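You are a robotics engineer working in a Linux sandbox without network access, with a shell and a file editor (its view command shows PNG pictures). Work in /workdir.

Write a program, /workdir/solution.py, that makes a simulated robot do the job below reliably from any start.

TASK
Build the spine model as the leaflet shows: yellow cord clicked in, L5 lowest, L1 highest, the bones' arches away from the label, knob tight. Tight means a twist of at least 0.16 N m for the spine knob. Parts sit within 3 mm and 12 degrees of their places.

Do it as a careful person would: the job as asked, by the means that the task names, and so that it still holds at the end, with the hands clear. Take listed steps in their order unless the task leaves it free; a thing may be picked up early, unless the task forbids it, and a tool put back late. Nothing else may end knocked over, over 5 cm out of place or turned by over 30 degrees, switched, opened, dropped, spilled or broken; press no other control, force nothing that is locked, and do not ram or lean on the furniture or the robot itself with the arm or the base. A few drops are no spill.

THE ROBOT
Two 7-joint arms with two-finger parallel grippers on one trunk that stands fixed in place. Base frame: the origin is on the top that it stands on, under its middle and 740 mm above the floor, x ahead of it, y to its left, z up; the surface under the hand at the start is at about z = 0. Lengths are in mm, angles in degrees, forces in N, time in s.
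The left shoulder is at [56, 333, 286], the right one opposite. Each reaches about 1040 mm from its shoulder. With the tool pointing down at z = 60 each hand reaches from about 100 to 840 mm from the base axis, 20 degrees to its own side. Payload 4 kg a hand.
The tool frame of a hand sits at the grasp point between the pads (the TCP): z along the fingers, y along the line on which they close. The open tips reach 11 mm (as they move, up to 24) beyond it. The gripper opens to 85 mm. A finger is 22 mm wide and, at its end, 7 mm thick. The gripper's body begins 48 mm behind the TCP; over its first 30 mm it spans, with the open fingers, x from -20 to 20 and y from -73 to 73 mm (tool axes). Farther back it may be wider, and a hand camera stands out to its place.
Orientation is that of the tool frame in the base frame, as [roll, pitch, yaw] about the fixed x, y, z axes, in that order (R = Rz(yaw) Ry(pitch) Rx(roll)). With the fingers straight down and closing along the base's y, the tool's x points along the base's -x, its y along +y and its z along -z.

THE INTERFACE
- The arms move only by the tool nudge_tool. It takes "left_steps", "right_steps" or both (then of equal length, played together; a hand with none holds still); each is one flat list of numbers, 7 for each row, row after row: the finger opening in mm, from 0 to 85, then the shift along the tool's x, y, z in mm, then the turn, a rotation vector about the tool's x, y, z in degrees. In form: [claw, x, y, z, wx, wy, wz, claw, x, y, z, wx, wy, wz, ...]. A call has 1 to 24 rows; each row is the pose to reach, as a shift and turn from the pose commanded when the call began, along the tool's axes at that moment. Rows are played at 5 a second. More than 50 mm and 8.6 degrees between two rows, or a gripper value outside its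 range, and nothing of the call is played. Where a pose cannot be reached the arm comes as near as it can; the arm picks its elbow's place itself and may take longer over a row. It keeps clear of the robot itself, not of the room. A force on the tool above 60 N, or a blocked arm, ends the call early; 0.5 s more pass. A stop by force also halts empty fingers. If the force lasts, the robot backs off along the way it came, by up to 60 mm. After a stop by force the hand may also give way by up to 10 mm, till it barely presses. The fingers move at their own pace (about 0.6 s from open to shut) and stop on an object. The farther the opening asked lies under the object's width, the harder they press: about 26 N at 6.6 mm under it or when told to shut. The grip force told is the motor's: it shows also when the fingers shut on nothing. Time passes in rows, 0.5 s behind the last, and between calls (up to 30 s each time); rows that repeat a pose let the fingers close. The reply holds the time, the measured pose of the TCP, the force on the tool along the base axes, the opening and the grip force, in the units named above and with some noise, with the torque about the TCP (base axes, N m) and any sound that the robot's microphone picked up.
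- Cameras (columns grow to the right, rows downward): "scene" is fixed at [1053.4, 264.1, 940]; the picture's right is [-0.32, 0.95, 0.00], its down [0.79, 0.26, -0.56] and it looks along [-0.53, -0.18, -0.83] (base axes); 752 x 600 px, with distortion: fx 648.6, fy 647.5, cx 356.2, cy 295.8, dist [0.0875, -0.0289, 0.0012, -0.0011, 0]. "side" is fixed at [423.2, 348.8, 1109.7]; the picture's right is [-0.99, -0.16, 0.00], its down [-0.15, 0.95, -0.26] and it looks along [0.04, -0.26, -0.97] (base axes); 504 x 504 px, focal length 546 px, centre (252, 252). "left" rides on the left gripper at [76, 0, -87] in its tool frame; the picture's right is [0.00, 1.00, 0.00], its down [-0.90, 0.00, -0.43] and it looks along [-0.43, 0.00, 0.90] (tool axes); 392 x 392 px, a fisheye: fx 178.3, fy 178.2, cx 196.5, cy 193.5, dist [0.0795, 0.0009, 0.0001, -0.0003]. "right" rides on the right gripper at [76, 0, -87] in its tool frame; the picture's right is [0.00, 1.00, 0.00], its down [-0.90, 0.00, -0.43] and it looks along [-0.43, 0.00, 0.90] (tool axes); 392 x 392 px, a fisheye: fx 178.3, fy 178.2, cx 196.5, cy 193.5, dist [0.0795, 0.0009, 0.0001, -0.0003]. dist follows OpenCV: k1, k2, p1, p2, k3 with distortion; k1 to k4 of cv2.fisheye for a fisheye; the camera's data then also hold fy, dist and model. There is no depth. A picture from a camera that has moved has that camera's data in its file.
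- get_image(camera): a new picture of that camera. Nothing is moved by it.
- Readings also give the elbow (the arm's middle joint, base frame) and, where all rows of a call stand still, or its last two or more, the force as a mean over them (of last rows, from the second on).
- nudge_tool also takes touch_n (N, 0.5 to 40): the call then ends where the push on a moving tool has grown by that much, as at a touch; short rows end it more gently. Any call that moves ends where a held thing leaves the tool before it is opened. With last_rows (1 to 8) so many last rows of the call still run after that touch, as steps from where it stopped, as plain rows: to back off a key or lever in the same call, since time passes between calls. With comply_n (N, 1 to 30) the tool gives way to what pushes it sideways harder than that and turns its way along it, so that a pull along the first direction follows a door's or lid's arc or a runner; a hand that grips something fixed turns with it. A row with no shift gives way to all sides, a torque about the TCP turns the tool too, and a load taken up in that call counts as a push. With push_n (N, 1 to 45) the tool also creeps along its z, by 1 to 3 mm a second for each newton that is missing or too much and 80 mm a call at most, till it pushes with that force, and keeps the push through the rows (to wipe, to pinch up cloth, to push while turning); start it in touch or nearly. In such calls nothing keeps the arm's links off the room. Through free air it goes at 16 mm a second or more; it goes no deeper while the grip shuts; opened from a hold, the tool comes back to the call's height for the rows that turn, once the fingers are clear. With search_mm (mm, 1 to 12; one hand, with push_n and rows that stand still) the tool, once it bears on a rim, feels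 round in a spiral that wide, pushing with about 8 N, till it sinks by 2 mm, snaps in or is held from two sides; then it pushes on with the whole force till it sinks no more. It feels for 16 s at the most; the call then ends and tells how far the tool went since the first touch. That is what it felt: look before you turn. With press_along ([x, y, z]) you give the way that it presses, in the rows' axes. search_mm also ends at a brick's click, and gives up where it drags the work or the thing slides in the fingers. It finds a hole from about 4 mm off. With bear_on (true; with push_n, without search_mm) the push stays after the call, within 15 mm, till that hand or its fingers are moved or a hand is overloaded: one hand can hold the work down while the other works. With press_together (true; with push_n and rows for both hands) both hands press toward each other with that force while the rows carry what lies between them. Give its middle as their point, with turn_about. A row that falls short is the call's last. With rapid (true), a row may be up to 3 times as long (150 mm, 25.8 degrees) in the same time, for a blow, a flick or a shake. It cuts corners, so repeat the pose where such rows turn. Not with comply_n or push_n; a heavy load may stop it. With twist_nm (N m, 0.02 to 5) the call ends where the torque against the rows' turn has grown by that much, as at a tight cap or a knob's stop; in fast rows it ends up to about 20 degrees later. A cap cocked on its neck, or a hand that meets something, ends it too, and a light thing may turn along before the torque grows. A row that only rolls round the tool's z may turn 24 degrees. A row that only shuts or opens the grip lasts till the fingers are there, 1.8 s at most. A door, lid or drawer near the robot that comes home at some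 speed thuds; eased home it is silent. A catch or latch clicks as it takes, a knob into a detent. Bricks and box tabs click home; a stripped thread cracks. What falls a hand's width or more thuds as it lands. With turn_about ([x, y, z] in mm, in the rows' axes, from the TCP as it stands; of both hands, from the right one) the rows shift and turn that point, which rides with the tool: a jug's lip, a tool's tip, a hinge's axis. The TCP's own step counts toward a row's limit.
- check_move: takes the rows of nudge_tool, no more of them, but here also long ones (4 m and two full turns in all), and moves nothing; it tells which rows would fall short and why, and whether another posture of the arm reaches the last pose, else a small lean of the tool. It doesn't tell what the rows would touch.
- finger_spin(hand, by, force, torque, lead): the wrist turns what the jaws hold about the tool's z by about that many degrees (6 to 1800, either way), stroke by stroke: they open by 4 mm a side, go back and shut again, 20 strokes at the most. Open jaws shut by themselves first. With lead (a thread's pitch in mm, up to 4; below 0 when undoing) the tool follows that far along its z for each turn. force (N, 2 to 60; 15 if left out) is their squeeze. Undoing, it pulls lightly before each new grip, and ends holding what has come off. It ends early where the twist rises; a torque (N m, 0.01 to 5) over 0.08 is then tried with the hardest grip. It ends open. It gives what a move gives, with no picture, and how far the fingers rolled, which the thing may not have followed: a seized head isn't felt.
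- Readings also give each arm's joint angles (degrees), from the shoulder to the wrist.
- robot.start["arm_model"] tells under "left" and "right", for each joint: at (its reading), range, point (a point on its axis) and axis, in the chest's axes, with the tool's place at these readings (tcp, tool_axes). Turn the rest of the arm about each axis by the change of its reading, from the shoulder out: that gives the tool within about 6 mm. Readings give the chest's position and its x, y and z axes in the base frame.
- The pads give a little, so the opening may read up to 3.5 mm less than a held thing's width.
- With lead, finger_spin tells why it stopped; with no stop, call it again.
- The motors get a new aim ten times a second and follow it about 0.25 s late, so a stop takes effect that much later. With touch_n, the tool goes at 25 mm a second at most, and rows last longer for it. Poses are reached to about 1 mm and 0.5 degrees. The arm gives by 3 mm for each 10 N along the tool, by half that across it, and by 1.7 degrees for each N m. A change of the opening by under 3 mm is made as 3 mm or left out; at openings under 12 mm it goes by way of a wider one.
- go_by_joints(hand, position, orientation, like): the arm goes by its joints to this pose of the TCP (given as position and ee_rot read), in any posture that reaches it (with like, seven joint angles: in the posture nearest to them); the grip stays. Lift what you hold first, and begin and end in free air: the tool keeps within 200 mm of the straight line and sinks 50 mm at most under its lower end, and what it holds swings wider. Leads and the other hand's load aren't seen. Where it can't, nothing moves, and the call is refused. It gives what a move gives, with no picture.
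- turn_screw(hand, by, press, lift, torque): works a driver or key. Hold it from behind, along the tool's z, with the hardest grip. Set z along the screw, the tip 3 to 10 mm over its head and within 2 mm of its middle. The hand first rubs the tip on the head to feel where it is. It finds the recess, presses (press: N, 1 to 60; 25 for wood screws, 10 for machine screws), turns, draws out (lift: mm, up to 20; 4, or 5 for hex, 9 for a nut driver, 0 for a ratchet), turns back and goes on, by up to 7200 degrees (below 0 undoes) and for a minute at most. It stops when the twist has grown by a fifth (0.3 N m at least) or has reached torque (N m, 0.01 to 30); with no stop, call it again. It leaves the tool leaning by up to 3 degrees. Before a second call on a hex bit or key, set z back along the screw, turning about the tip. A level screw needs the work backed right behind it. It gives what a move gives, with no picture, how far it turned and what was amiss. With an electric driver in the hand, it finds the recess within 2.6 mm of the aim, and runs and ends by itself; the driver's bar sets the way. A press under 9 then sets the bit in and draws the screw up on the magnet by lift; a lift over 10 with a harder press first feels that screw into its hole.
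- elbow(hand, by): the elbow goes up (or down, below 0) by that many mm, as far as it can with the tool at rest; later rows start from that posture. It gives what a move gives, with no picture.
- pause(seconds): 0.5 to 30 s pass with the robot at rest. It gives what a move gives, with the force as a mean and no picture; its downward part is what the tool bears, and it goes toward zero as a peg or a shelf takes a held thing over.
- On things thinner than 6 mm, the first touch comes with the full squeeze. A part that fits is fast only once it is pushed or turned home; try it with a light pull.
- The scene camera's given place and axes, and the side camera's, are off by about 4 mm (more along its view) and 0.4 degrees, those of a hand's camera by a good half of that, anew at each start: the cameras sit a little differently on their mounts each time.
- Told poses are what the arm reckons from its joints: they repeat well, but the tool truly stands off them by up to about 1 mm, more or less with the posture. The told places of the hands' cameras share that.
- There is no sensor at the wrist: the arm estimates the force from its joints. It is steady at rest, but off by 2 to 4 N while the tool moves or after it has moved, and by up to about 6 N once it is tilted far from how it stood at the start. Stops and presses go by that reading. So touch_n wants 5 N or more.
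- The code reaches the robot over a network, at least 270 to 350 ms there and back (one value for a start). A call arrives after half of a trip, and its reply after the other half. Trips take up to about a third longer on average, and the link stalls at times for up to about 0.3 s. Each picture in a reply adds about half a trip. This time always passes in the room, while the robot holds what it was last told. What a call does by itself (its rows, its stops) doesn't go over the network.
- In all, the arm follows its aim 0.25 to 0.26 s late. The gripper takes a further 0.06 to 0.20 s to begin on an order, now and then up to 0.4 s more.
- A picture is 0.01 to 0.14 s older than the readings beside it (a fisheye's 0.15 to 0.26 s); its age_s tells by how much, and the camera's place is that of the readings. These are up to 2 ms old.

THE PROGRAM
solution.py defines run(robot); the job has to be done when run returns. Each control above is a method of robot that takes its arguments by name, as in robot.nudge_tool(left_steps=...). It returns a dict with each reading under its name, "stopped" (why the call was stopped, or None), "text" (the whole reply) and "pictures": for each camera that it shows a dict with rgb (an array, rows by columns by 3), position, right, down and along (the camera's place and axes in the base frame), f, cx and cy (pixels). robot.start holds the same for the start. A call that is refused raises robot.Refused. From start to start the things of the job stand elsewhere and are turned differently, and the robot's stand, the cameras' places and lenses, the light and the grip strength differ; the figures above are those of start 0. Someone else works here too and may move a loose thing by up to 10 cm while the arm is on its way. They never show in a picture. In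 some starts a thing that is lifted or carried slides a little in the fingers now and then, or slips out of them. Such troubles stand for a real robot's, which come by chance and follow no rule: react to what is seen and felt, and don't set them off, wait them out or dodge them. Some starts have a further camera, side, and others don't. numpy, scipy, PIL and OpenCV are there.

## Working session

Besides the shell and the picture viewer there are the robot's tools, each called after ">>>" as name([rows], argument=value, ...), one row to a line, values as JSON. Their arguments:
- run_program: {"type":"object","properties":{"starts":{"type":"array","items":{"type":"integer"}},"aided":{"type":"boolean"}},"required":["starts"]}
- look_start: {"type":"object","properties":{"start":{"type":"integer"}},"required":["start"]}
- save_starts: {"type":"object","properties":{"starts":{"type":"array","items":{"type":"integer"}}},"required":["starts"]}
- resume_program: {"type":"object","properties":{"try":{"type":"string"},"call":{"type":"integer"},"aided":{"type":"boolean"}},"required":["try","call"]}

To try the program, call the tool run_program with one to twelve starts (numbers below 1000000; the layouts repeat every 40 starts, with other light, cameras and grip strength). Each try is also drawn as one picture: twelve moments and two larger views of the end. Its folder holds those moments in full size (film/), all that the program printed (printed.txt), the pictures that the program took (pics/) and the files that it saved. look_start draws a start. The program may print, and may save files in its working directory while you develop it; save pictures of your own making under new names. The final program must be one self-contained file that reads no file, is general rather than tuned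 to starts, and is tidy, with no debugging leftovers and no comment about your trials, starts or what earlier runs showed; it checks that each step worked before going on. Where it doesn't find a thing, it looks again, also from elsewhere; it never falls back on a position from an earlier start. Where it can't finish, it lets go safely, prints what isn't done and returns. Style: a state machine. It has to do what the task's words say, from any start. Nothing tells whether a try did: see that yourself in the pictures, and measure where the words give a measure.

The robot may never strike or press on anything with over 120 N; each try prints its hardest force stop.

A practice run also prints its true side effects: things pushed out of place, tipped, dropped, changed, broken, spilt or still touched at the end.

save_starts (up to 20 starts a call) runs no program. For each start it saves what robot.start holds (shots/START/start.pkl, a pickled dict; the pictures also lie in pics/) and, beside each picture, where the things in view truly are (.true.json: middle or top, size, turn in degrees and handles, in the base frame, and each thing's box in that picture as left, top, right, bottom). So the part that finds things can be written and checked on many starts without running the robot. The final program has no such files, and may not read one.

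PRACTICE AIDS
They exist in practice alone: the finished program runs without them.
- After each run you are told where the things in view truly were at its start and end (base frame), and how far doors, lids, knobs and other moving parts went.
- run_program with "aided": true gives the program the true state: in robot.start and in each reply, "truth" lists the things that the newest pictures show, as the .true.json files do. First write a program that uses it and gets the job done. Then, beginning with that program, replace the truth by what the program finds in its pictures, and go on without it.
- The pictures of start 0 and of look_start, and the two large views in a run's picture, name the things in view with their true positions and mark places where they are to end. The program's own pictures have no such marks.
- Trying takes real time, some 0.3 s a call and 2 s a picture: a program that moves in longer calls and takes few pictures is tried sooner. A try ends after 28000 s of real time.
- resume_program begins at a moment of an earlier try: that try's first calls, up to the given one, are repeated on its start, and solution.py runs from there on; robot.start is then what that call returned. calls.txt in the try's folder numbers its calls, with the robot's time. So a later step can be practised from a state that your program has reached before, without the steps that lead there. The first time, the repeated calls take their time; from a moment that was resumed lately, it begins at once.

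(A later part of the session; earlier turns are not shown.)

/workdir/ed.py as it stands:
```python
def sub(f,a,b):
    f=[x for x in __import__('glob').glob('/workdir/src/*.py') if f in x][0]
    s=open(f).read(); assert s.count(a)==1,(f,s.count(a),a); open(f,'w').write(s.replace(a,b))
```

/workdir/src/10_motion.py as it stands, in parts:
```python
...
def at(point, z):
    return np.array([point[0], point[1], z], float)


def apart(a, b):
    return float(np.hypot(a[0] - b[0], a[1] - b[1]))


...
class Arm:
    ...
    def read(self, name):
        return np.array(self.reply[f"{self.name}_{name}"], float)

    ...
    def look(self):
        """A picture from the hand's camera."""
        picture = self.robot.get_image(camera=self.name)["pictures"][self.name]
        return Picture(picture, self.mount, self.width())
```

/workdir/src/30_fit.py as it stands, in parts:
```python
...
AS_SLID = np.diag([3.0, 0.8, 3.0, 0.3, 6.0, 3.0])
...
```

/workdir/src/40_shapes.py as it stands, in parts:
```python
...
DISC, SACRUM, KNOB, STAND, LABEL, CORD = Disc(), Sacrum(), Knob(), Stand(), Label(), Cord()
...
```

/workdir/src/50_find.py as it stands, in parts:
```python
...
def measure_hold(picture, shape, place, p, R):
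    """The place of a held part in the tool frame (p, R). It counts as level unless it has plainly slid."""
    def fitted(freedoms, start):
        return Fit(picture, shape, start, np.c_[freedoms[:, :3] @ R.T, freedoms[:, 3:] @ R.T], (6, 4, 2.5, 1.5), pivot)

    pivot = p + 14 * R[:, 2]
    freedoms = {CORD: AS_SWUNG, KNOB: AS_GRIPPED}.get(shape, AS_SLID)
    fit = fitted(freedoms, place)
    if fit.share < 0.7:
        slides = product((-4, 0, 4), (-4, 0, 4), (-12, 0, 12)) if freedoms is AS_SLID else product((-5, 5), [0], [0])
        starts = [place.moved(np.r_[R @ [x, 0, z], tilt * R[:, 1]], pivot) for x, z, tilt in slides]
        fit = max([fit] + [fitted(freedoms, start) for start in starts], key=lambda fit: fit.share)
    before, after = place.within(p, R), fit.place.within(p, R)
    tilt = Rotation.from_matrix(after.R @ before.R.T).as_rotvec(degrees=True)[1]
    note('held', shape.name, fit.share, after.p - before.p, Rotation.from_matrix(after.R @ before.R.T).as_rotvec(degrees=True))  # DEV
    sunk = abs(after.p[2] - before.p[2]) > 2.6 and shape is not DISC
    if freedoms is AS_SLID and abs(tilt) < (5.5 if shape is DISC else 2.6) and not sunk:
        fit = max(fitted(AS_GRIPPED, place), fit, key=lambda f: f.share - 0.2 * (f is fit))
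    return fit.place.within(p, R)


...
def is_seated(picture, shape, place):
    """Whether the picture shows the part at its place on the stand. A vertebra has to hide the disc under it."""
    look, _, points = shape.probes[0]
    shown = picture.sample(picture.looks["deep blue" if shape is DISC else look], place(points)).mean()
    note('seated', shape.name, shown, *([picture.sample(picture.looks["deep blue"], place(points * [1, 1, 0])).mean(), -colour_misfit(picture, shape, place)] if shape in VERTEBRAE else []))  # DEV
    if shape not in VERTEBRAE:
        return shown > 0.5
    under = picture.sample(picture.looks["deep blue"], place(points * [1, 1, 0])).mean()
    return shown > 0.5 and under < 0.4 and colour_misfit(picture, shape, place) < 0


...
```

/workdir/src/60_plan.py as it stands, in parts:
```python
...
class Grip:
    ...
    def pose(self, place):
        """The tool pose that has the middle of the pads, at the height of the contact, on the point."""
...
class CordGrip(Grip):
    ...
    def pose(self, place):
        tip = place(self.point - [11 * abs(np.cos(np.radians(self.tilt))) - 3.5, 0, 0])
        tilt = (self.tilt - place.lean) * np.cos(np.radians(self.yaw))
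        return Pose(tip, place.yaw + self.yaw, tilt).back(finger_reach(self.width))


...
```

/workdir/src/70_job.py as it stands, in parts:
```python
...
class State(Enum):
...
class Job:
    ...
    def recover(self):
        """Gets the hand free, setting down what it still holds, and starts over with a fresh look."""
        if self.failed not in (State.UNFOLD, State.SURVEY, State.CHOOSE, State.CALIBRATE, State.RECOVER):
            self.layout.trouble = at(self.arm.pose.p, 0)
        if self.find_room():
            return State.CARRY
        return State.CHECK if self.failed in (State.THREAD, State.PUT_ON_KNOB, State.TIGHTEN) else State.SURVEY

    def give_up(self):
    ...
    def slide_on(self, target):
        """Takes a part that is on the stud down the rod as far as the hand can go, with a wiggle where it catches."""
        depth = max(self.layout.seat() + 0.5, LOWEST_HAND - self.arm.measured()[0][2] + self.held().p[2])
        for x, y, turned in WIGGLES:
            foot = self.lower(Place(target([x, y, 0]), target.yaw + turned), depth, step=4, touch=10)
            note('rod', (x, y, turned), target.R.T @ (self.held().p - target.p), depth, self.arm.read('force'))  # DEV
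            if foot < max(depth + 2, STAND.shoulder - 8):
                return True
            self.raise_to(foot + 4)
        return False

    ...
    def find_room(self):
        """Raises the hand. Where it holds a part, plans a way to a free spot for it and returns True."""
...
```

>>> run_program(starts=[845507,990438])

```text
start 845507: the program ran to its end; ended at 1082 s after 412 calls; force stops 0; side effects: none; picture: runs/035_start845507/film.png
truly, at the start (base frame, mm): spine stand middle [474.0, -65.0, 121.0], turned 3.0 degrees; sacrum middle [325.0, -48.0, 18.0], turned 75.0 degrees; spinal disc middle [576.0, 246.0, 5.0], turned 87.0 degrees; vertebra middle [785.0, 182.0, 15.0], turned -9.0 degrees; spinal disc middle [379.0, 125.0, 5.0], turned -138.0 degrees; vertebra middle [798.0, -75.0, 15.0], turned 12.0 degrees; spinal disc middle [196.0, 247.0, 5.0], turned -73.0 degrees; vertebra middle [633.0, 75.0, 15.0], turned -16.0 degrees; spinal disc middle [530.0, 131.0, 5.0], turned -48.0 degrees; vertebra middle [621.0, -80.0, 15.0], turned 160.0 degrees; spinal disc middle [276.0, 101.0, 5.0], turned 75.0 degrees; vertebra middle [935.0, 11.0, 15.0], turned -179.0 degrees; spinal disc middle [160.0, 148.0, 5.0], turned 47.0 degrees; yellow nerve cord middle [190.0, 26.0, 96.0], turned -120.0 degrees; spine knob middle [207.0, -205.0, 8.0], turned -151.0 degrees; cord block middle [190.0, 26.0, 16.0], turned 150.0 degrees
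truly, at the end (base frame, mm): spine stand middle [474.0, -65.0, 121.0], turned 3.0 degrees; sacrum middle [474.0, -54.0, 38.0], turned 3.0 degrees; spinal disc middle [474.0, -65.0, 159.0], turned 4.0 degrees; vertebra middle [474.0, -40.0, 80.0], turned -1.0 degrees; spinal disc middle [474.0, -65.0, 93.0], turned -177.0 degrees; vertebra middle [473.0, -40.0, 113.0], turned 2.0 degrees; spinal disc middle [474.0, -65.0, 225.0], turned -176.0 degrees; vertebra middle [472.0, -40.0, 146.0], turned 4.0 degrees; spinal disc middle [474.0, -64.0, 61.0], turned -177.0 degrees; vertebra middle [472.0, -40.0, 179.0], turned 4.0 degrees; spinal disc middle [474.0, -65.0, 126.0], turned -2.0 degrees; vertebra middle [472.0, -39.0, 212.0], turned 4.0 degrees; spinal disc middle [474.0, -65.0, 192.0], turned 4.0 degrees; yellow nerve cord middle [473.0, -37.0, 134.0], turned 152.0 degrees; spine knob middle [474.0, -65.0, 238.0], turned -12.0 degrees; muscle stimulator middle [295.0, -790.0, 37.0], turned 0.0 degrees
The spine model is built.

start 990438: the program ran to its end; ended at 1087 s after 404 calls; force stops 0; side effects: none; picture: runs/035_start990438/film.png
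truly, at the start (base frame, mm): spine stand middle [462.0, 22.0, 121.0], turned -173.0 degrees; sacrum middle [379.0, 227.0, 18.0], turned 72.0 degrees; spinal disc middle [470.0, -135.0, 5.0], turned 88.0 degrees; vertebra middle [641.0, 76.0, 15.0], turned -138.0 degrees; spinal disc middle [626.0, 226.0, 5.0], turned -40.0 degrees; vertebra middle [769.0, -105.0, 15.0], turned -163.0 degrees; spinal disc middle [420.0, -207.0, 5.0], turned -16.0 degrees; vertebra middle [499.0, 197.0, 15.0], turned -59.0 degrees; spinal disc middle [111.0, -79.0, 5.0], turned 24.0 degrees; vertebra middle [651.0, -52.0, 15.0], turned 170.0 degrees; spinal disc middle [339.0, -100.0, 5.0], turned -139.0 degrees; vertebra middle [921.0, 5.0, 15.0], turned -165.0 degrees; spinal disc middle [286.0, -19.0, 5.0], turned 18.0 degrees; yellow nerve cord middle [188.0, 11.0, 96.0], turned -118.0 degrees; spine knob middle [311.0, 74.0, 8.0], turned -134.0 degrees; leaflet middle [755.0, -273.0, 133.0], turned 179.0 degrees
truly, at the end (base frame, mm): spine stand middle [462.0, 22.0, 121.0], turned -173.0 degrees; sacrum middle [463.0, 11.0, 38.0], turned -173.0 degrees; spinal disc middle [462.0, 22.0, 61.0], turned -175.0 degrees; vertebra middle [463.0, -3.0, 80.0], turned -176.0 degrees; spinal disc middle [461.0, 22.0, 192.0], turned 7.0 degrees; vertebra middle [464.0, -3.0, 113.0], turned -175.0 degrees; spinal disc middle [461.0, 22.0, 159.0], turned -173.0 degrees; vertebra middle [464.0, -3.0, 146.0], turned -175.0 degrees; spinal disc middle [461.0, 22.0, 225.0], turned -173.0 degrees; vertebra middle [464.0, -3.0, 179.0], turned -173.0 degrees; spinal disc middle [462.0, 22.0, 93.0], turned 11.0 degrees; vertebra middle [465.0, -3.0, 212.0], turned -173.0 degrees; spinal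 disc middle [462.0, 22.0, 126.0], turned -175.0 degrees; yellow nerve cord middle [465.0, -6.0, 134.0], turned -20.0 degrees; spine knob middle [462.0, 22.0, 238.0], turned 8.0 degrees; muscle stimulator middle [295.0, -790.0, 37.0], turned 0.0 degrees
Setback in approach: the disc is not where it was.
The spine model is built.
```

```bash
cd /workdir; grep -n "plan disc" runs/035_start845507/log.txt | tail -1; grep -A22 "seated L1" runs/035_start845507/log.txt | cut -c1-190; echo; python - <<'E'
import glob,re,numpy as np
# the height at which the top parts end on the rod, as reckoned
for nm,depth in (('L1',None),('top disc','221.5')):
    vals=[]
    for f in sorted(glob.glob('runs/02[3-9]*/log.txt')+glob.glob('runs/03*/log.txt')):
        for l in open(f):
            m=re.search(r' rod \((.*?)\) \[(\S+) (\S+) (\S+)\] (\S+) \[(.*)\]',l)
            if m and depth and m.group(5)==depth: vals.append((f.split('/')[1],m.group(1),float(m.group(4)),m.group(6)))
    if vals:
        print(np.percentile([v[2] for v in vals],[0,5,25,50,75,95,100]))
        for v in vals:
            if v[2]>222.7: print(v)
E
```

```text
150:753 p74 plan disc right  [0.00 0.00 5.00] 90.0 0.00 [196.2 246.5 22.4] 239.7 [473.2 -64.4 277.4] 299.3 5 23 [-40.0 23.8 37.2 66.1 -14.1 94.6 41.7]
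744 p74 seated L1 1.00 0.00 0.34
753 p74   drift left [-3.75 -0.09 -3.30]
753 p74 plan disc right  [0.00 0.00 5.00] 90.0 0.00 [196.2 246.5 22.4] 239.7 [473.2 -64.4 277.4] 299.3 5 23 [-40.0 23.8 37.2 66.1 -14.1 94.6 41.7]
769 p75   drift right [-0.82 -0.62 -0.18]
769 p76 near disc [-0.17 0.21 0.00] -0.93 0.91
775 p76 grip disc 48.8 [0.15 0.18 0.22]
782 p77 stand [473.7 -64.9 0.00] 0.53 [473.7 -65.2 0.00] 3.27 1.00
782 p77 held disc 0.73 [1.78 0.49 -2.49] [-0.01 5.98 -0.98]
784 p77   drift right [0.80 0.82 -0.47]
788 p77 stud disc [0.00 0.00] [-0.07 -0.60 231.7] [-0.50 -0.10 0.80]
789 p77 rod (0 0 0) [0.23 -1.39 224.3] 221.5 [-1.90 -3.40 6.30]
792 p77 rod (0 0 4) [0.01 -1.62 224.2] 221.5 [-0.50 -2.70 4.90]
795 p77 rod (0 0 -4) [-0.09 -1.60 224.2] 221.5 [-0.30 -3.00 4.20]
798 p77 rod (0 0.80 0) [-0.03 -1.18 224.1] 221.5 [-1.10 -3.80 3.50]
800 p77 rod (0 -0.80 0) [0.10 -1.22 224.1] 221.5 [1.50 -0.10 5.60]
803 p77 rod (1.20 0 0) [0.13 -1.36 224.0] 221.5 [-2.30 -1.30 4.80]
806 p77 rod (-1.20 0 0) [-0.40 -1.29 224.1] 221.5 [2.60 -1.50 3.40]
809 p78 stand [473.5 -64.7 0.00] 0.51 [473.5 -65.0 0.00] 3.28 1.00
809 p78 held disc 0.75 [-1.77 0.26 2.76] [0.04 -1.98 1.23]
811 p78   drift right [-0.41 -0.97 0.28]
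814 p78 stud disc [0.00 0.00] [0.56 0.47 244.5] [-1.90 -0.60 1.50]
815 p79 stand [473.5 -65.0 0.00] 0.57 [473.5 -65.3 0.00] 3.08 1.00
815 p79 held disc 0.77 [-2.47 -0.28 -0.01] [0.02 -0.17 0.49]

[220.8   220.9   221.3   221.6   222.125 228.8   229.3  ]
('023_start48', '0 0 0', 223.9, '-1.50 -1.10 5.30')
('023_start48', '0 0 4', 224.0, '-1.90 -1.10 4.50')
('023_start61', '0 0 0', 229.3, '-0.60 0.60 0.50')
('029_start88', '0 0 0', 228.8, '-0.50 0.50 -0.30')
('029_start88', '0 0 4', 228.8, '-0.50 -0.30 -0.50')
('029_start88', '0 0 -4', 228.9, '-1.30 -2.80 -0.40')
('033_start117', '0 0 0', 223.1, '0.60 -2.90 4.50')
('033_start126', '0 0 0', 228.9, '0.90 -1.50 0.60')
('035_start845507', '0 0 0', 224.3, '-1.90 -3.40 6.30')
('035_start845507', '0 0 4', 224.2, '-0.50 -2.70 4.90')
('035_start845507', '0 0 -4', 224.2, '-0.30 -3.00 4.20')
('035_start845507', '0 0.80 0', 224.1, '-1.10 -3.80 3.50')
('035_start845507', '0 -0.80 0', 224.1, '1.50 -0.10 5.60')
('035_start845507', '1.20 0 0', 224.0, '-2.30 -1.30 4.80')
('035_start845507', '-1.20 0 0', 224.1, '2.60 -1.50 3.40')
```

```bash
cd /workdir; sed -n 170,190p runs/035_start845507/log.txt | cut -c1-190; echo; grep -B12 -A8 "rod (0 0 0) .* 223.9\]" runs/023_start48/log.txt | cut -c1-150; echo;  grep -B6 -A8 "rod (0 0 0) .* 228.8\]" runs/029_start88/log.txt | cut -c1-150; python - <<'E'
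import glob,re,numpy as np
v=[]
for f in sorted(glob.glob('runs/029*/log.txt')+glob.glob('runs/03*/log.txt')):
    for l in open(f):
        m=re.search(r'held disc (\S+) \[(.*?)\] \[(.*?)\]',l)
        if m: v.append((f.split('/')[1],l.split()[1],float(m.group(1)),*map(float,m.group(2).split()),*map(float,m.group(3).split())))
A=np.array([r[2:] for r in v]); print(len(A)); print(np.percentile(A,[0,1,5,50,95,99,100],axis=0).round(2))
for r in v:
    if abs(r[7])>4.5: print(r)
E
```

```text
815 p79 held disc 0.77 [-2.47 -0.28 -0.01] [0.02 -0.17 0.49]
821 p79 stud disc [-0.06 1.00] [-0.25 1.21 232.0] [-0.80 0.90 2.00]
823 p79 rod (0 0 0) [0.29 0.05 221.8] 221.5 [-0.30 0.50 3.60]
828 p80 seated disc 0.94
834 p80   drift right [3.25 -1.91 -4.00]
834 p80 plan knob left  [0.00 0.00 9.00] 0.00 0.00 [207.0 -205.0 27.7] 74.6 [473.5 -65.3 282.7] 180.0 4 27 [-63.8 21.5 -2.00 66.9 0.70 91.6 29.6]
846 p80   drift left [4.43 -0.36 -0.20]
852 p82 near knob [0.45 0.17 0.00] 0.00 0.91
858 p82 grip knob 30.0 [0.28 0.37 0.53]
866 p83 stand [473.3 -64.2 0.00] 0.50 [473.4 -64.6 0.00] 3.11 1.00
866 p83 held knob 0.77 [-1.11 0.21 0.00] [-0.00 0.00 -4.75]
869 p83   drift left [-0.08 1.43 0.70]
871 p83 stud knob [-3.11 -3.25] [-3.25 -3.21 242.1] [0.50 -0.90 0.30]
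873 p84 stand [473.7 -63.9 0.00] 0.51 [473.8 -64.5 0.00] 3.24 1.00
873 p84 held knob 0.85 [0.01 -0.36 0.00] [-0.00 0.00 -5.58]
875 p84   drift left [-0.34 0.88 -0.30]
878 p84 stud knob [0.00 0.00] [0.55 -0.60 241.5] [0.00 -0.10 0.20]
882 p84   reply put_on_knob [473.3 -64.7 264.0] 30.0 (stopped in row 3 (left hand): it sank and bears again, or is held from two sides; the commanded pose is now the measured one)
882 p84 search [-0.92 0.53 235.7] [1.10 0.90 -0.50]
947 p84 spin 880.0  [473.4 -64.9 261.8] [0.20 -0.14 0.08]
1019 p84 spin 920.0  [473.9 -64.9 259.9] [0.24 -0.26 0.10]

755 p84 plan disc right  [0.00 0.00 5.00] 270.0 0.00 [292.5 70.0 22.4] 138.9 [421.9 29.2 277.4] 133.1 4 12
764 p86 near disc [0.20 -0.15 0.00] -4.39 0.95
770 p86 grip disc 48.9 [0.38 -0.06 -0.28]
775 p87 stand [421.1 28.5 0.00] 0.53 [421.1 28.6 0.00] -178.4 1.00
775 p87 held disc 0.66 [-1.92 0.18 4.28] [0.04 2.36 -0.67]
780 p87 stud disc (0 0) [-0.00 0.08 243.8] [-0.10 -0.10 0.10]
782 p88 stand [421.4 28.8 0.00] 0.51 [421.4 28.8 0.00] -178.3 1.00
782 p88 held disc 0.71 [-5.85 0.02 4.95] [-0.03 -5.79 0.22]
787 p88 stud disc (0 0) [0.19 0.38 237.4] [-1.10 -1.40 1.20]
789 p89 stand [421.3 28.8 0.00] 0.53 [421.3 28.6 0.00] -178.9 1.00
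789 p89 held disc 0.80 [0.78 0.11 4.71] [0.07 4.45 -2.88]
794 p89 stud disc (0 1) [-0.17 0.60 231.3] [-0.30 -0.50 -0.20]
796 p89 rod (0 0 0) [0.32 0.70 223.9] 221.5 [-1.50 -1.10 5.30]
798 p89 rod (0 0 4) [0.70 0.73 224.0] 221.5 [-1.90 -1.10 4.50]
801 p89 rod (0 0 -4) [0.78 -0.03 221.6] 221.5 [0.00 -1.40 -0.10]
805 p90 seated disc 1.00 
815 p90 plan knob left  [0.00 0.00 9.00] 40.0 0.00 [165.0 -138.2 27.7] 117.4 [421.3 28.6 282.7] 180.0 5 22
824 p90   drift left [5.27 -0.65 3.50]
827 p92 near knob [0.36 0.37 0.00] 0.00 0.93
832 p92 grip knob 29.1 [-1.09 -0.73 0.53]
839 p93 stand [421.7 29.0 0.00] 0.49 [421.6 29.4 0.00] -179.3 0.57

726 p89 near disc [-1.13 -0.07 0.00] -1.00 0.86
732 p89 grip disc 48.9 [0.15 -0.60 0.62]
738 p90 stand [421.9 29.5 0.00] 0.51 [421.9 28.9 0.00] -178.5 1.00
738 p90 held disc 0.69 [4.18 -0.53 -4.89] [-0.38 4.90 3.03]
740 p90   drift right [0.44 -0.70 -0.00]
744 p90 stud disc [0.00 0.00] [0.19 -0.56 232.1] [0.40 0.00 -0.90]
745 p90 rod (0 0 0) [-0.01 -0.66 228.8] 188.5 [-0.10 0.00 0.50]
749 p90 rod (0 0 4) [0.06 0.54 217.1] 188.5 [-0.90 0.70 -5.10]
753 p90 rod (0 0 -4) [-0.45 -0.32 192.9] 188.5 [-1.60 -4.40 0.90]
758 p91 seated disc 0.89 
765 p91   drift right [5.45 -0.51 0.50]
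765 p91 plan L1 left  [0.00 0.00 14.0] 90.0 0.00 [572.3 184.3 27.0] 20.3 [421.9 28.9 282.0] 311.2 5 45
776 p91   drift left [0.22 -0.89 3.80]
778 p92   drift left [1.72 -0.99 0.23]
778 p93 near L1 [-0.24 1.34 0.00] 1.44 1.00
--
987 p117 near disc [-0.63 0.29 0.00] 1.70 0.91
993 p117 grip disc 48.9 [0.20 0.20 0.12]
999 p118 stand [421.9 29.4 0.00] 0.53 [421.9 29.2 0.00] -178.3 1.00
999 p118 held disc 0.73 [-0.26 -0.75 -0.45] [-0.06 2.07 1.45]
1001 p118   drift right [0.73 1.82 0.30]
1004 p118 stud disc [0.00 0.00] [-0.23 0.33 231.3] [-0.70 0.50 -1.10]
1006 p118 rod (0 0 0) [-0.44 0.24 228.8] 221.5 [-0.50 0.50 -0.30]
1009 p118 rod (0 0 4) [-0.01 0.26 228.8] 221.5 [-0.50 -0.30 -0.50]
1012 p118 rod (0 0 -4) [-0.44 0.38 228.9] 221.5 [-1.30 -2.80 -0.40]
1015 p118 rod (0 0.80 0) [-0.21 0.92 220.9] 221.5 [0.60 -0.40 -2.40]
1019 p119 seated disc 1.00 
1028 p119 plan knob left  [0.00 0.00 9.00] 0.00 0.00 [165.7 -140.5 27.7] 77.3 [421.9 29.2 282.7] 180.0 4 27
1041 p120   drift left [1.21 -0.96 1.43]
1041 p121 near knob [0.17 1.89 0.00] 0.00 0.98
1046 p121 grip knob 30.0 [0.24 0.14 0.53]
323
[[ 0.63 -6.   -0.85 -6.39 -0.71 -6.24 -3.58]
 [ 0.66 -4.07 -0.71 -4.3  -0.1  -2.85 -2.74]
 [ 0.71 -2.66 -0.47 -2.8  -0.05 -0.28 -1.95]
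 [ 0.87 -0.64  0.07  0.45  0.    2.43 -0.16]
 [ 0.98  2.33  0.83  2.76  0.05  6.3   1.66]
 [ 1.    3.79  1.13  4.27  0.11  7.39  3.08]
 [ 1.    5.48  1.42  6.15  0.42  9.51  6.52]]
('029_start83', 'p75', 0.81, 3.04, -0.6, -3.29, 0.0, 6.29, -0.41)
('029_start83', 'p88', 0.71, 2.88, -0.48, -2.69, -0.01, 5.54, -1.24)
('029_start85', 'p23', 0.9, 0.62, 0.19, -0.64, -0.0, 4.74, -0.21)
('029_start86', 'p36', 0.81, 0.7, 0.66, -0.77, 0.02, 6.67, 0.05)
('029_start86', 'p46', 0.83, 0.04, 0.08, -0.61, 0.04, 6.43, -0.6)
('029_start86', 'p88', 0.69, 3.58, 0.28, -3.9, 0.21, 9.14, -1.63)
('029_start87', 'p59', 0.67, 2.92, 0.32, -3.66, 0.04, 6.54, -2.87)
('029_start88', 'p24', 0.84, 0.65, -0.12, 0.1, -0.0, 6.89, -0.71)
('029_start88', 'p51', 0.87, -0.1, 0.11, 0.63, 0.03, 6.11, -0.51)
('029_start88', 'p61', 0.83, -0.23, -0.25, 1.02, 0.04, 6.37, -0.63)
('029_start88', 'p90', 0.69, 4.18, -0.53, -4.89, -0.38, 4.9, 3.03)
('029_start90', 'p48', 0.87, 0.32, 0.96, 0.27, -0.0, 4.66, -0.25)
('029_start90', 'p56', 0.73, 5.48, 0.66, -5.74, -0.01, 8.7, 0.62)
('029_start90', 'p69', 0.73, 2.07, 0.71, -2.79, -0.1, 5.09, 0.83)
('029_start93', 'p41', 0.96, -0.07, 0.25, -1.0, -0.0, 5.01, -0.49)
('029_start93', 'p49', 0.88, -0.53, 0.4, 1.68, 0.02, 5.49, -2.23)
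('029_start93', 'p57', 0.73, 2.88, 0.07, -4.06, 0.04, 6.3, 0.76)
('029_start94', 'p94', 0.76, 1.06, 0.1, 1.22, -0.01, 5.22, -2.7)
('031_start102', 'p85', 0.77, 2.33, 0.19, -3.54, -0.02, 6.88, -0.62)
('031_start103', 'p68', 0.81, 0.99, -0.19, -1.57, 0.01, 6.14, -0.08)
('031_start83', 'p77', 0.79, 3.05, -0.26, -3.25, -0.01, 4.96, -0.83)
('031_start89', 'p76', 0.73, 2.32, -0.23, -2.67, -0.0, 4.79, 0.54)
('031_start95', 'p23', 0.9, 0.84, 0.08, -0.45, 0.01, 7.09, -0.62)
('031_start95', 'p91', 0.71, 2.52, 0.22, -2.95, -0.01, 4.9, 0.07)
('031_start96', 'p33', 0.94, -1.15, 0.46, 0.07, -0.0, 4.67, -0.66)
('031_start96', 'p67', 0.75, -0.07, 0.03, -1.87, 0.02, 5.44, -0.23)
('031_start97', 'p72', 0.85, 2.61, 0.61, -1.87, -0.04, 7.4, 1.66)
('031_start97', 'p73', 0.86, -2.8, -0.39, 0.27, 0.0, -6.24, 0.82)
('031_start98', 'p65', 0.72, 1.14, -0.49, -2.8, 0.02, 4.62, -2.04)
('032_start106', 'p43', 0.92, 0.6, -0.12, 2.2, -0.06, 5.15, 3.14)
('032_start107', 'p82', 0.88, 0.86, -0.2, -1.5, 0.0, 4.97, -0.39)
('032_start107', 'p98', 0.77, 2.13, 0.15, -2.8, -0.01, 5.01, -0.9)
('032_start107', 'p109', 0.71, 0.63, 0.09, -1.72, -0.01, 4.84, -0.04)
('032_start113', 'p47', 0.9, 0.75, 0.42, -1.45, -0.04, 6.71, 0.32)
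('032_start113', 'p63', 0.85, 1.84, 0.44, -2.83, -0.02, 7.34, 0.21)
('032_start114', 'p117', 0.73, 2.37, 0.74, -0.25, 0.02, 4.77, -2.21)
('032_start115', 'p23', 0.87, -0.09, 0.27, -0.62, -0.02, 4.96, 0.14)
('032_start115', 'p73', 0.73, 2.08, 0.03, -2.26, -0.04, 5.35, -0.43)
('033_start119', 'p67', 1.0, 1.5, 0.1, 0.66, 0.01, 5.55, -1.95)
('033_start124', 'p57', 0.85, 2.28, 0.36, -1.99, -0.02, 4.83, -0.29)
('033_start126', 'p23', 0.88, 1.25, 0.47, -0.46, 0.01, 6.03, 0.19)
('033_start126', 'p33', 0.85, 0.3, 0.2, -0.6, 0.06, 6.29, -1.23)
('033_start126', 'p57', 0.87, 0.25, 0.38, -0.16, -0.0, 6.5, -0.39)
('033_start126', 'p65', 0.77, 3.85, 0.44, -4.37, -0.0, 9.51, -1.82)
('035_start845507', 'p67', 0.79, 1.24, 0.63, -2.4, -0.0, 6.43, -0.8)
('035_start845507', 'p77', 0.73, 1.78, 0.49, -2.49, -0.01, 5.98, -0.98)
('035_start990438', 'p75', 0.71, 4.37, -0.07, -6.39, 0.0, 6.52, -1.01)
```

```bash
cd /workdir; python - <<'E'
import glob,re,numpy as np,collections
C=collections.defaultdict(list)
for f in sorted(glob.glob('runs/02[3-9]*/log.txt')+glob.glob('runs/03*/log.txt')):
    L=open(f).read().split('\n'); first=False
    for i,l in enumerate(L):
        if ' grip ' in l: first=True
        m=re.search(r'held (disc|L\d|sacrum) (\S+) \[(.*?)\] \[(.*?)\]',l)
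        if m and first:
            first=False
            d=np.array(m.group(3).split(),float); r=np.array(m.group(4).split(),float)
            nx=[x for x in L[i+1:i+5] if ' stud ' in x]
            if not nx: continue
            z=float(re.findall(r'\[(.*?)\]',nx[0])[-2].split()[2])
            rods=0
            for x in L[i+1:]:
                if ' rod ' in x: rods+=1
                if 'seated' in x or 'SETBACK' in x: break
            kind='disc' if m.group(1)=='disc' else 'bone'
            lim=5.5 if kind=='disc' else 2.6
            key=(kind,'tilted' if abs(r[1])>=lim else 'level','up' if d[2]<-1.5 else 'down' if d[2]>2.6 else 'same')
            C[key].append((z>235,rods,f.split('/')[1],l.split()[1],float(m.group(2)),d,r[1],z))
for k in sorted(C):
    v=C[k]; print(k,len(v),'landed on stud',sum(x[0] for x in v),'mean rod tries',np.mean([x[1] for x in v]).round(2))
for k in sorted(C):
    if k[1]=='tilted' and (k[0]=='bone' or k[2]!='same') or k[2]=='down':
        print(k)
        for x in C[k][:14]: print('   ',*x)
E
```

```text
('bone', 'level', 'same') 347 landed on stud 3 mean rod tries 1.04
('bone', 'level', 'up') 32 landed on stud 1 mean rod tries 1.28
('bone', 'tilted', 'same') 22 landed on stud 0 mean rod tries 1.0
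('bone', 'tilted', 'up') 4 landed on stud 2 mean rod tries 1.0
('disc', 'level', 'down') 22 landed on stud 1 mean rod tries 1.18
('disc', 'level', 'same') 304 landed on stud 7 mean rod tries 1.02
('disc', 'level', 'up') 22 landed on stud 2 mean rod tries 1.09
('disc', 'tilted', 'same') 14 landed on stud 1 mean rod tries 1.0
('disc', 'tilted', 'up') 16 landed on stud 11 mean rod tries 2.38
('bone', 'tilted', 'same')
    False 1 023_start45 p33 1.0 [0.91 0.37 0.13] 6.3 231.9
    False 1 023_start45 p84 0.98 [-0.   -0.16  1.28] 4.26 232.5
    False 1 023_start58 p66 0.9 [-0.79 -0.28  1.55] 3.56 233.1
    False 1 023_start61 p27 1.0 [-1.53 -0.58  0.38] -3.73 232.2
    False 1 025_start66 p135 1.0 [-0.4   0.02  0.39] -2.65 231.3
    False 1 029_start85 p39 1.0 [-0.87  0.13  0.47] 3.1 231.9
    False 1 029_start85 p69 1.0 [ 0.41 -0.39  0.9 ] 4.99 232.2
    False 1 029_start88 p114 0.71 [ 1.   -0.08 -0.3 ] 3.09 232.0
    False 1 029_start92 p56 0.98 [0.67 0.87 0.44] 4.83 232.7
    False 1 031_start102 p55 1.0 [0.2  0.38 0.85] 4.3 231.7
    False 1 031_start83 p71 0.86 [ 0.48 -0.09  0.7 ] 2.98 231.4
    False 1 031_start95 p61 1.0 [-0.14  0.09 -0.19] -2.69 231.0
    False 1 031_start97 p79 0.81 [0.96 0.27 0.67] 4.06 231.1
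    False 1 031_start99 p53 0.95 [0.8  0.06 0.36] 4.52 232.5
('bone', 'tilted', 'up')
    False 1 023_start61 p59 0.93 [ 0.64  0.21 -2.82] -3.53 232.1
    True 1 031_start95 p97 0.79 [ 2.81 -0.22 -1.85] 3.38 243.7
    True 1 033_start122 p66 0.83 [ 3.58 -0.07 -3.19] 3.92 245.1
    False 1 033_start126 p61 0.88 [-0.15  0.06 -2.17] -3.02 231.0
('disc', 'level', 'down')
    False 1 023_start45 p62 0.98 [-2.09 -0.17  3.02] 1.48 231.9
    True 3 023_start48 p87 0.66 [-1.92  0.18  4.28] 2.36 243.8
    False 1 023_start51 p99 0.81 [-2.03  0.19  2.68] 1.52 231.7
    False 1 023_start63 p57 0.79 [-5.6  -0.21  6.28] -2.04 231.8
    False 1 029_start83 p55 0.9 [-1.04  0.23  2.8 ] 2.42 231.8
    False 1 029_start85 p93 0.83 [-1.57 -0.31  2.7 ] 0.37 232.2
    False 3 029_start92 p78 0.79 [0.   0.55 4.31] 2.56 233.9
    False 1 029_start94 p114 0.73 [-1.48 -0.11  2.95] 0.38 231.9
    False 1 031_start102 p43 0.92 [-1.73 -0.07  3.36] 3.29 231.1
    False 1 031_start103 p52 0.94 [-0.62 -0.22  3.91] 1.56 231.8
    False 1 031_start103 p60 0.94 [-0.21 -0.1   2.89] 4.42 231.7
    False 1 031_start89 p88 0.73 [-3.39  0.13  5.52] -3.07 232.1
    False 1 031_start95 p65 0.92 [-0.85 -0.43  2.75] 1.73 232.0
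    False 1 031_start99 p133 0.73 [-3.76 -0.06  4.11] -0.43 231.5
('disc', 'tilted', 'up')
    False 1 023_start58 p60 0.73 [ 1.41  0.21 -1.92] 6.22 232.0
    True 1 023_start60 p70 0.77 [ 2.95 -0.06 -3.67] 5.53 245.9
    True 1 029_start83 p75 0.81 [ 3.04 -0.6  -3.29] 6.29 245.4
    True 1 029_start83 p88 0.71 [ 2.88 -0.48 -2.69] 5.54 244.6
    True 1 029_start86 p88 0.69 [ 3.58  0.28 -3.9 ] 9.14 246.4
    True 1 029_start87 p59 0.67 [ 2.92  0.32 -3.66] 6.54 245.9
    True 3 029_start90 p56 0.73 [ 5.48  0.66 -5.74] 8.7 247.7
    True 1 029_start93 p57 0.73 [ 2.88  0.07 -4.06] 6.3 246.7
    True 1 031_start102 p85 0.77 [ 2.33  0.19 -3.54] 6.88 245.9
    False 1 031_start103 p68 0.81 [ 0.99 -0.19 -1.57] 6.14 232.2
    True 1 031_start97 p72 0.85 [ 2.61  0.61 -1.87] 7.4 245.6
    False 1 032_start113 p63 0.85 [ 1.84  0.44 -2.83] 7.34 232.3
    True 14 033_start126 p65 0.77 [ 3.85  0.44 -4.37] 9.51 246.7
    False 1 035_start845507 p67 0.79 [ 1.24  0.63 -2.4 ] 6.43 231.8
```

```bash
cd /workdir; cat > /tmp/e.py <<'E'
from ed import sub
sub('find','''    """The place of a held part in the tool frame (p, R). It counts as level unless it has plainly slid."""''',
'''    """The place of a held part in the tool frame (p, R). It counts as level unless it has plainly slid, never up."""''')
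sub('find','''    sunk = abs(after.p[2] - before.p[2]) > 2.6 and shape is not DISC
    if freedoms is AS_SLID and abs(tilt) < (5.5 if shape is DISC else 2.6) and not sunk:
''','''    sunk = after.p[2] - before.p[2]
    slid = abs(tilt) > 5.5 if shape is DISC else abs(tilt) > 2.6 or sunk > 2.6
    if freedoms is AS_SLID and (not slid or sunk < -1.5):
''')
sub('job','foot < max(depth + 2, STAND.shoulder - 8)','foot < max(depth + 3.5, STAND.shoulder - 8)')
E
python - < /tmp/e.py; grep -n "shoulder = \|STAND.shoulder" src/*.py | grep -v self.shoulder; grep -n "Setback\|SETBACK" -B8 -A6 runs/035_start990438/log.txt | cut -c1-220
```

```text
src/40_shapes.py:146:    stud_top, shoulder = 242.0, 218.0
src/70_job.py:404:            if foot < max(depth + 3.5, STAND.shoulder - 8):
90-509 p53 stand [462.1 21.8 0.00] 0.53 [462.1 21.3 0.00] -173.2 1.00
91-509 p53 held L3 1.00 [-0.48 -0.21 -0.67] [-0.02 -0.37 -0.63]
92-511 p53   drift right [-0.16 0.33 1.00]
93-514 p53 stud L3 [0.00 0.00] [-0.28 0.35 231.8] [-0.10 0.10 -1.20]
94-519 p53 rod (0 0 0) [0.02 0.19 170.8] 170.9 [1.70 0.00 -0.40]
95-523 p54 seated L3 0.95 0.00 0.23
96-523 p54 plan disc right  [0.00 0.00 5.00] 90.0 0.00 [419.6 -208.1 22.4] 125.5 [462.1 21.3 277.4] 124.4 5 15 [46.5 36.6 2.80 55.1 -1.60 88.5 51.6]
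97-532 p55   drift right [-0.75 -0.69 0.62]
98:532 p56 SETBACK approach the disc is not where it was 
99-540 p56   drift right [-0.95 1.69 2.00]
100-548 p56   drift left [2.17 0.90 -1.70]
101-576 p64 stand [462.0 21.4 0.00] 0.64 [462.0 21.5 0.00] -173.1 1.00
102-576 p64 stand [462.0 21.4 0.00] 0.64 [462.0 21.5 0.00] -173.1 1.00
103-576 p64 survey 8 [462.0 21.5 0.00] -173.1 leaflet 0.89 [756.0 -176.0 0.00] 180.0 ((disc [429.2 -145.9]) (disc [110.1 -79.8]) (knob [310.2 71.8]) (L2 [651.3 -51.0]) (L1 [921.7 6.31]) (disc [626.7 225.2]))
104-576 p64 plan disc left  [0.00 0.00 5.00] 270.0 0.00 [429.2 -145.9 22.4] 128.1 [462.0 21.5 277.4] 314.4 4 36 [34.0 31.9 -24.4 61.6 12.6 88.9 34.6]
```

```bash
cd /workdir; cat > /tmp/e.py <<'E'
from ed import sub
sub('find','''        return shown > 0.5
''','''        return shown > (0.75 if shape is SACRUM else 0.5)
''')
sub('job','''        """Gets the hand free, setting down what it still holds, and starts over with a fresh look."""
        if self.failed not in (State.UNFOLD, State.SURVEY, State.CHOOSE, State.CALIBRATE, State.RECOVER):
            self.layout.trouble = at(self.arm.pose.p, 0)
        if self.find_room():
            return State.CARRY
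        return State.CHECK if self.failed in (State.THREAD, State.PUT_ON_KNOB, State.TIGHTEN) else State.SURVEY
''','''        """Gets the hand free, setting down what it still holds, and looks afresh: first at the rod, if it was there."""
        layout = self.layout
        if self.failed not in (State.UNFOLD, State.SURVEY, State.CHOOSE, State.CALIBRATE, State.RECOVER):
            layout.trouble = at(self.arm.pose.p, 0)
        if self.find_room():
            return State.CARRY
        at_rod = (self.failed in (State.CARRY, State.THREAD, State.PUT_ON_KNOB, State.TIGHTEN)
                  and self.plan.thing.shape is not CORD and apart(layout.trouble, layout.stand.p) < 30)
        return State.CHECK if at_rod else State.SURVEY
''')
E
python - < /tmp/e.py; python build.py; cat build.py
```

```text
1905 lines
import glob,sys,re
s=''.join(open(f).read() for f in sorted(glob.glob('/workdir/src/*.py')))
if 'final' in sys.argv:
    s=''.join(l for l in s.splitlines(True) if not l.rstrip().endswith('# DEV'))
else:
    s+=open('/workdir/devhooks.py').read()
open('/workdir/solution.py','w').write(s); compile(s,'solution.py','exec'); print(len(s.splitlines()),'lines')
```

```bash
cd /workdir; cat > /tmp/e.py <<'E'
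from ed import sub
sub('job','''        at_rod = (self.failed in (State.CARRY, State.THREAD, State.PUT_ON_KNOB, State.TIGHTEN)
                  and self.plan.thing.shape is not CORD and apart(layout.trouble, layout.stand.p) < 30)
        return State.CHECK if at_rod else State.SURVEY
''','''        if self.failed is State.CARRY:
            at_rod = self.plan.thing.shape is not CORD and apart(layout.trouble, layout.stand.p) < 30
        else:
            at_rod = self.failed in (State.THREAD, State.PUT_ON_KNOB, State.TIGHTEN)
        return State.CHECK if at_rod else State.SURVEY
''')
E
python - < /tmp/e.py; python build.py
```

```text
1907 lines
```

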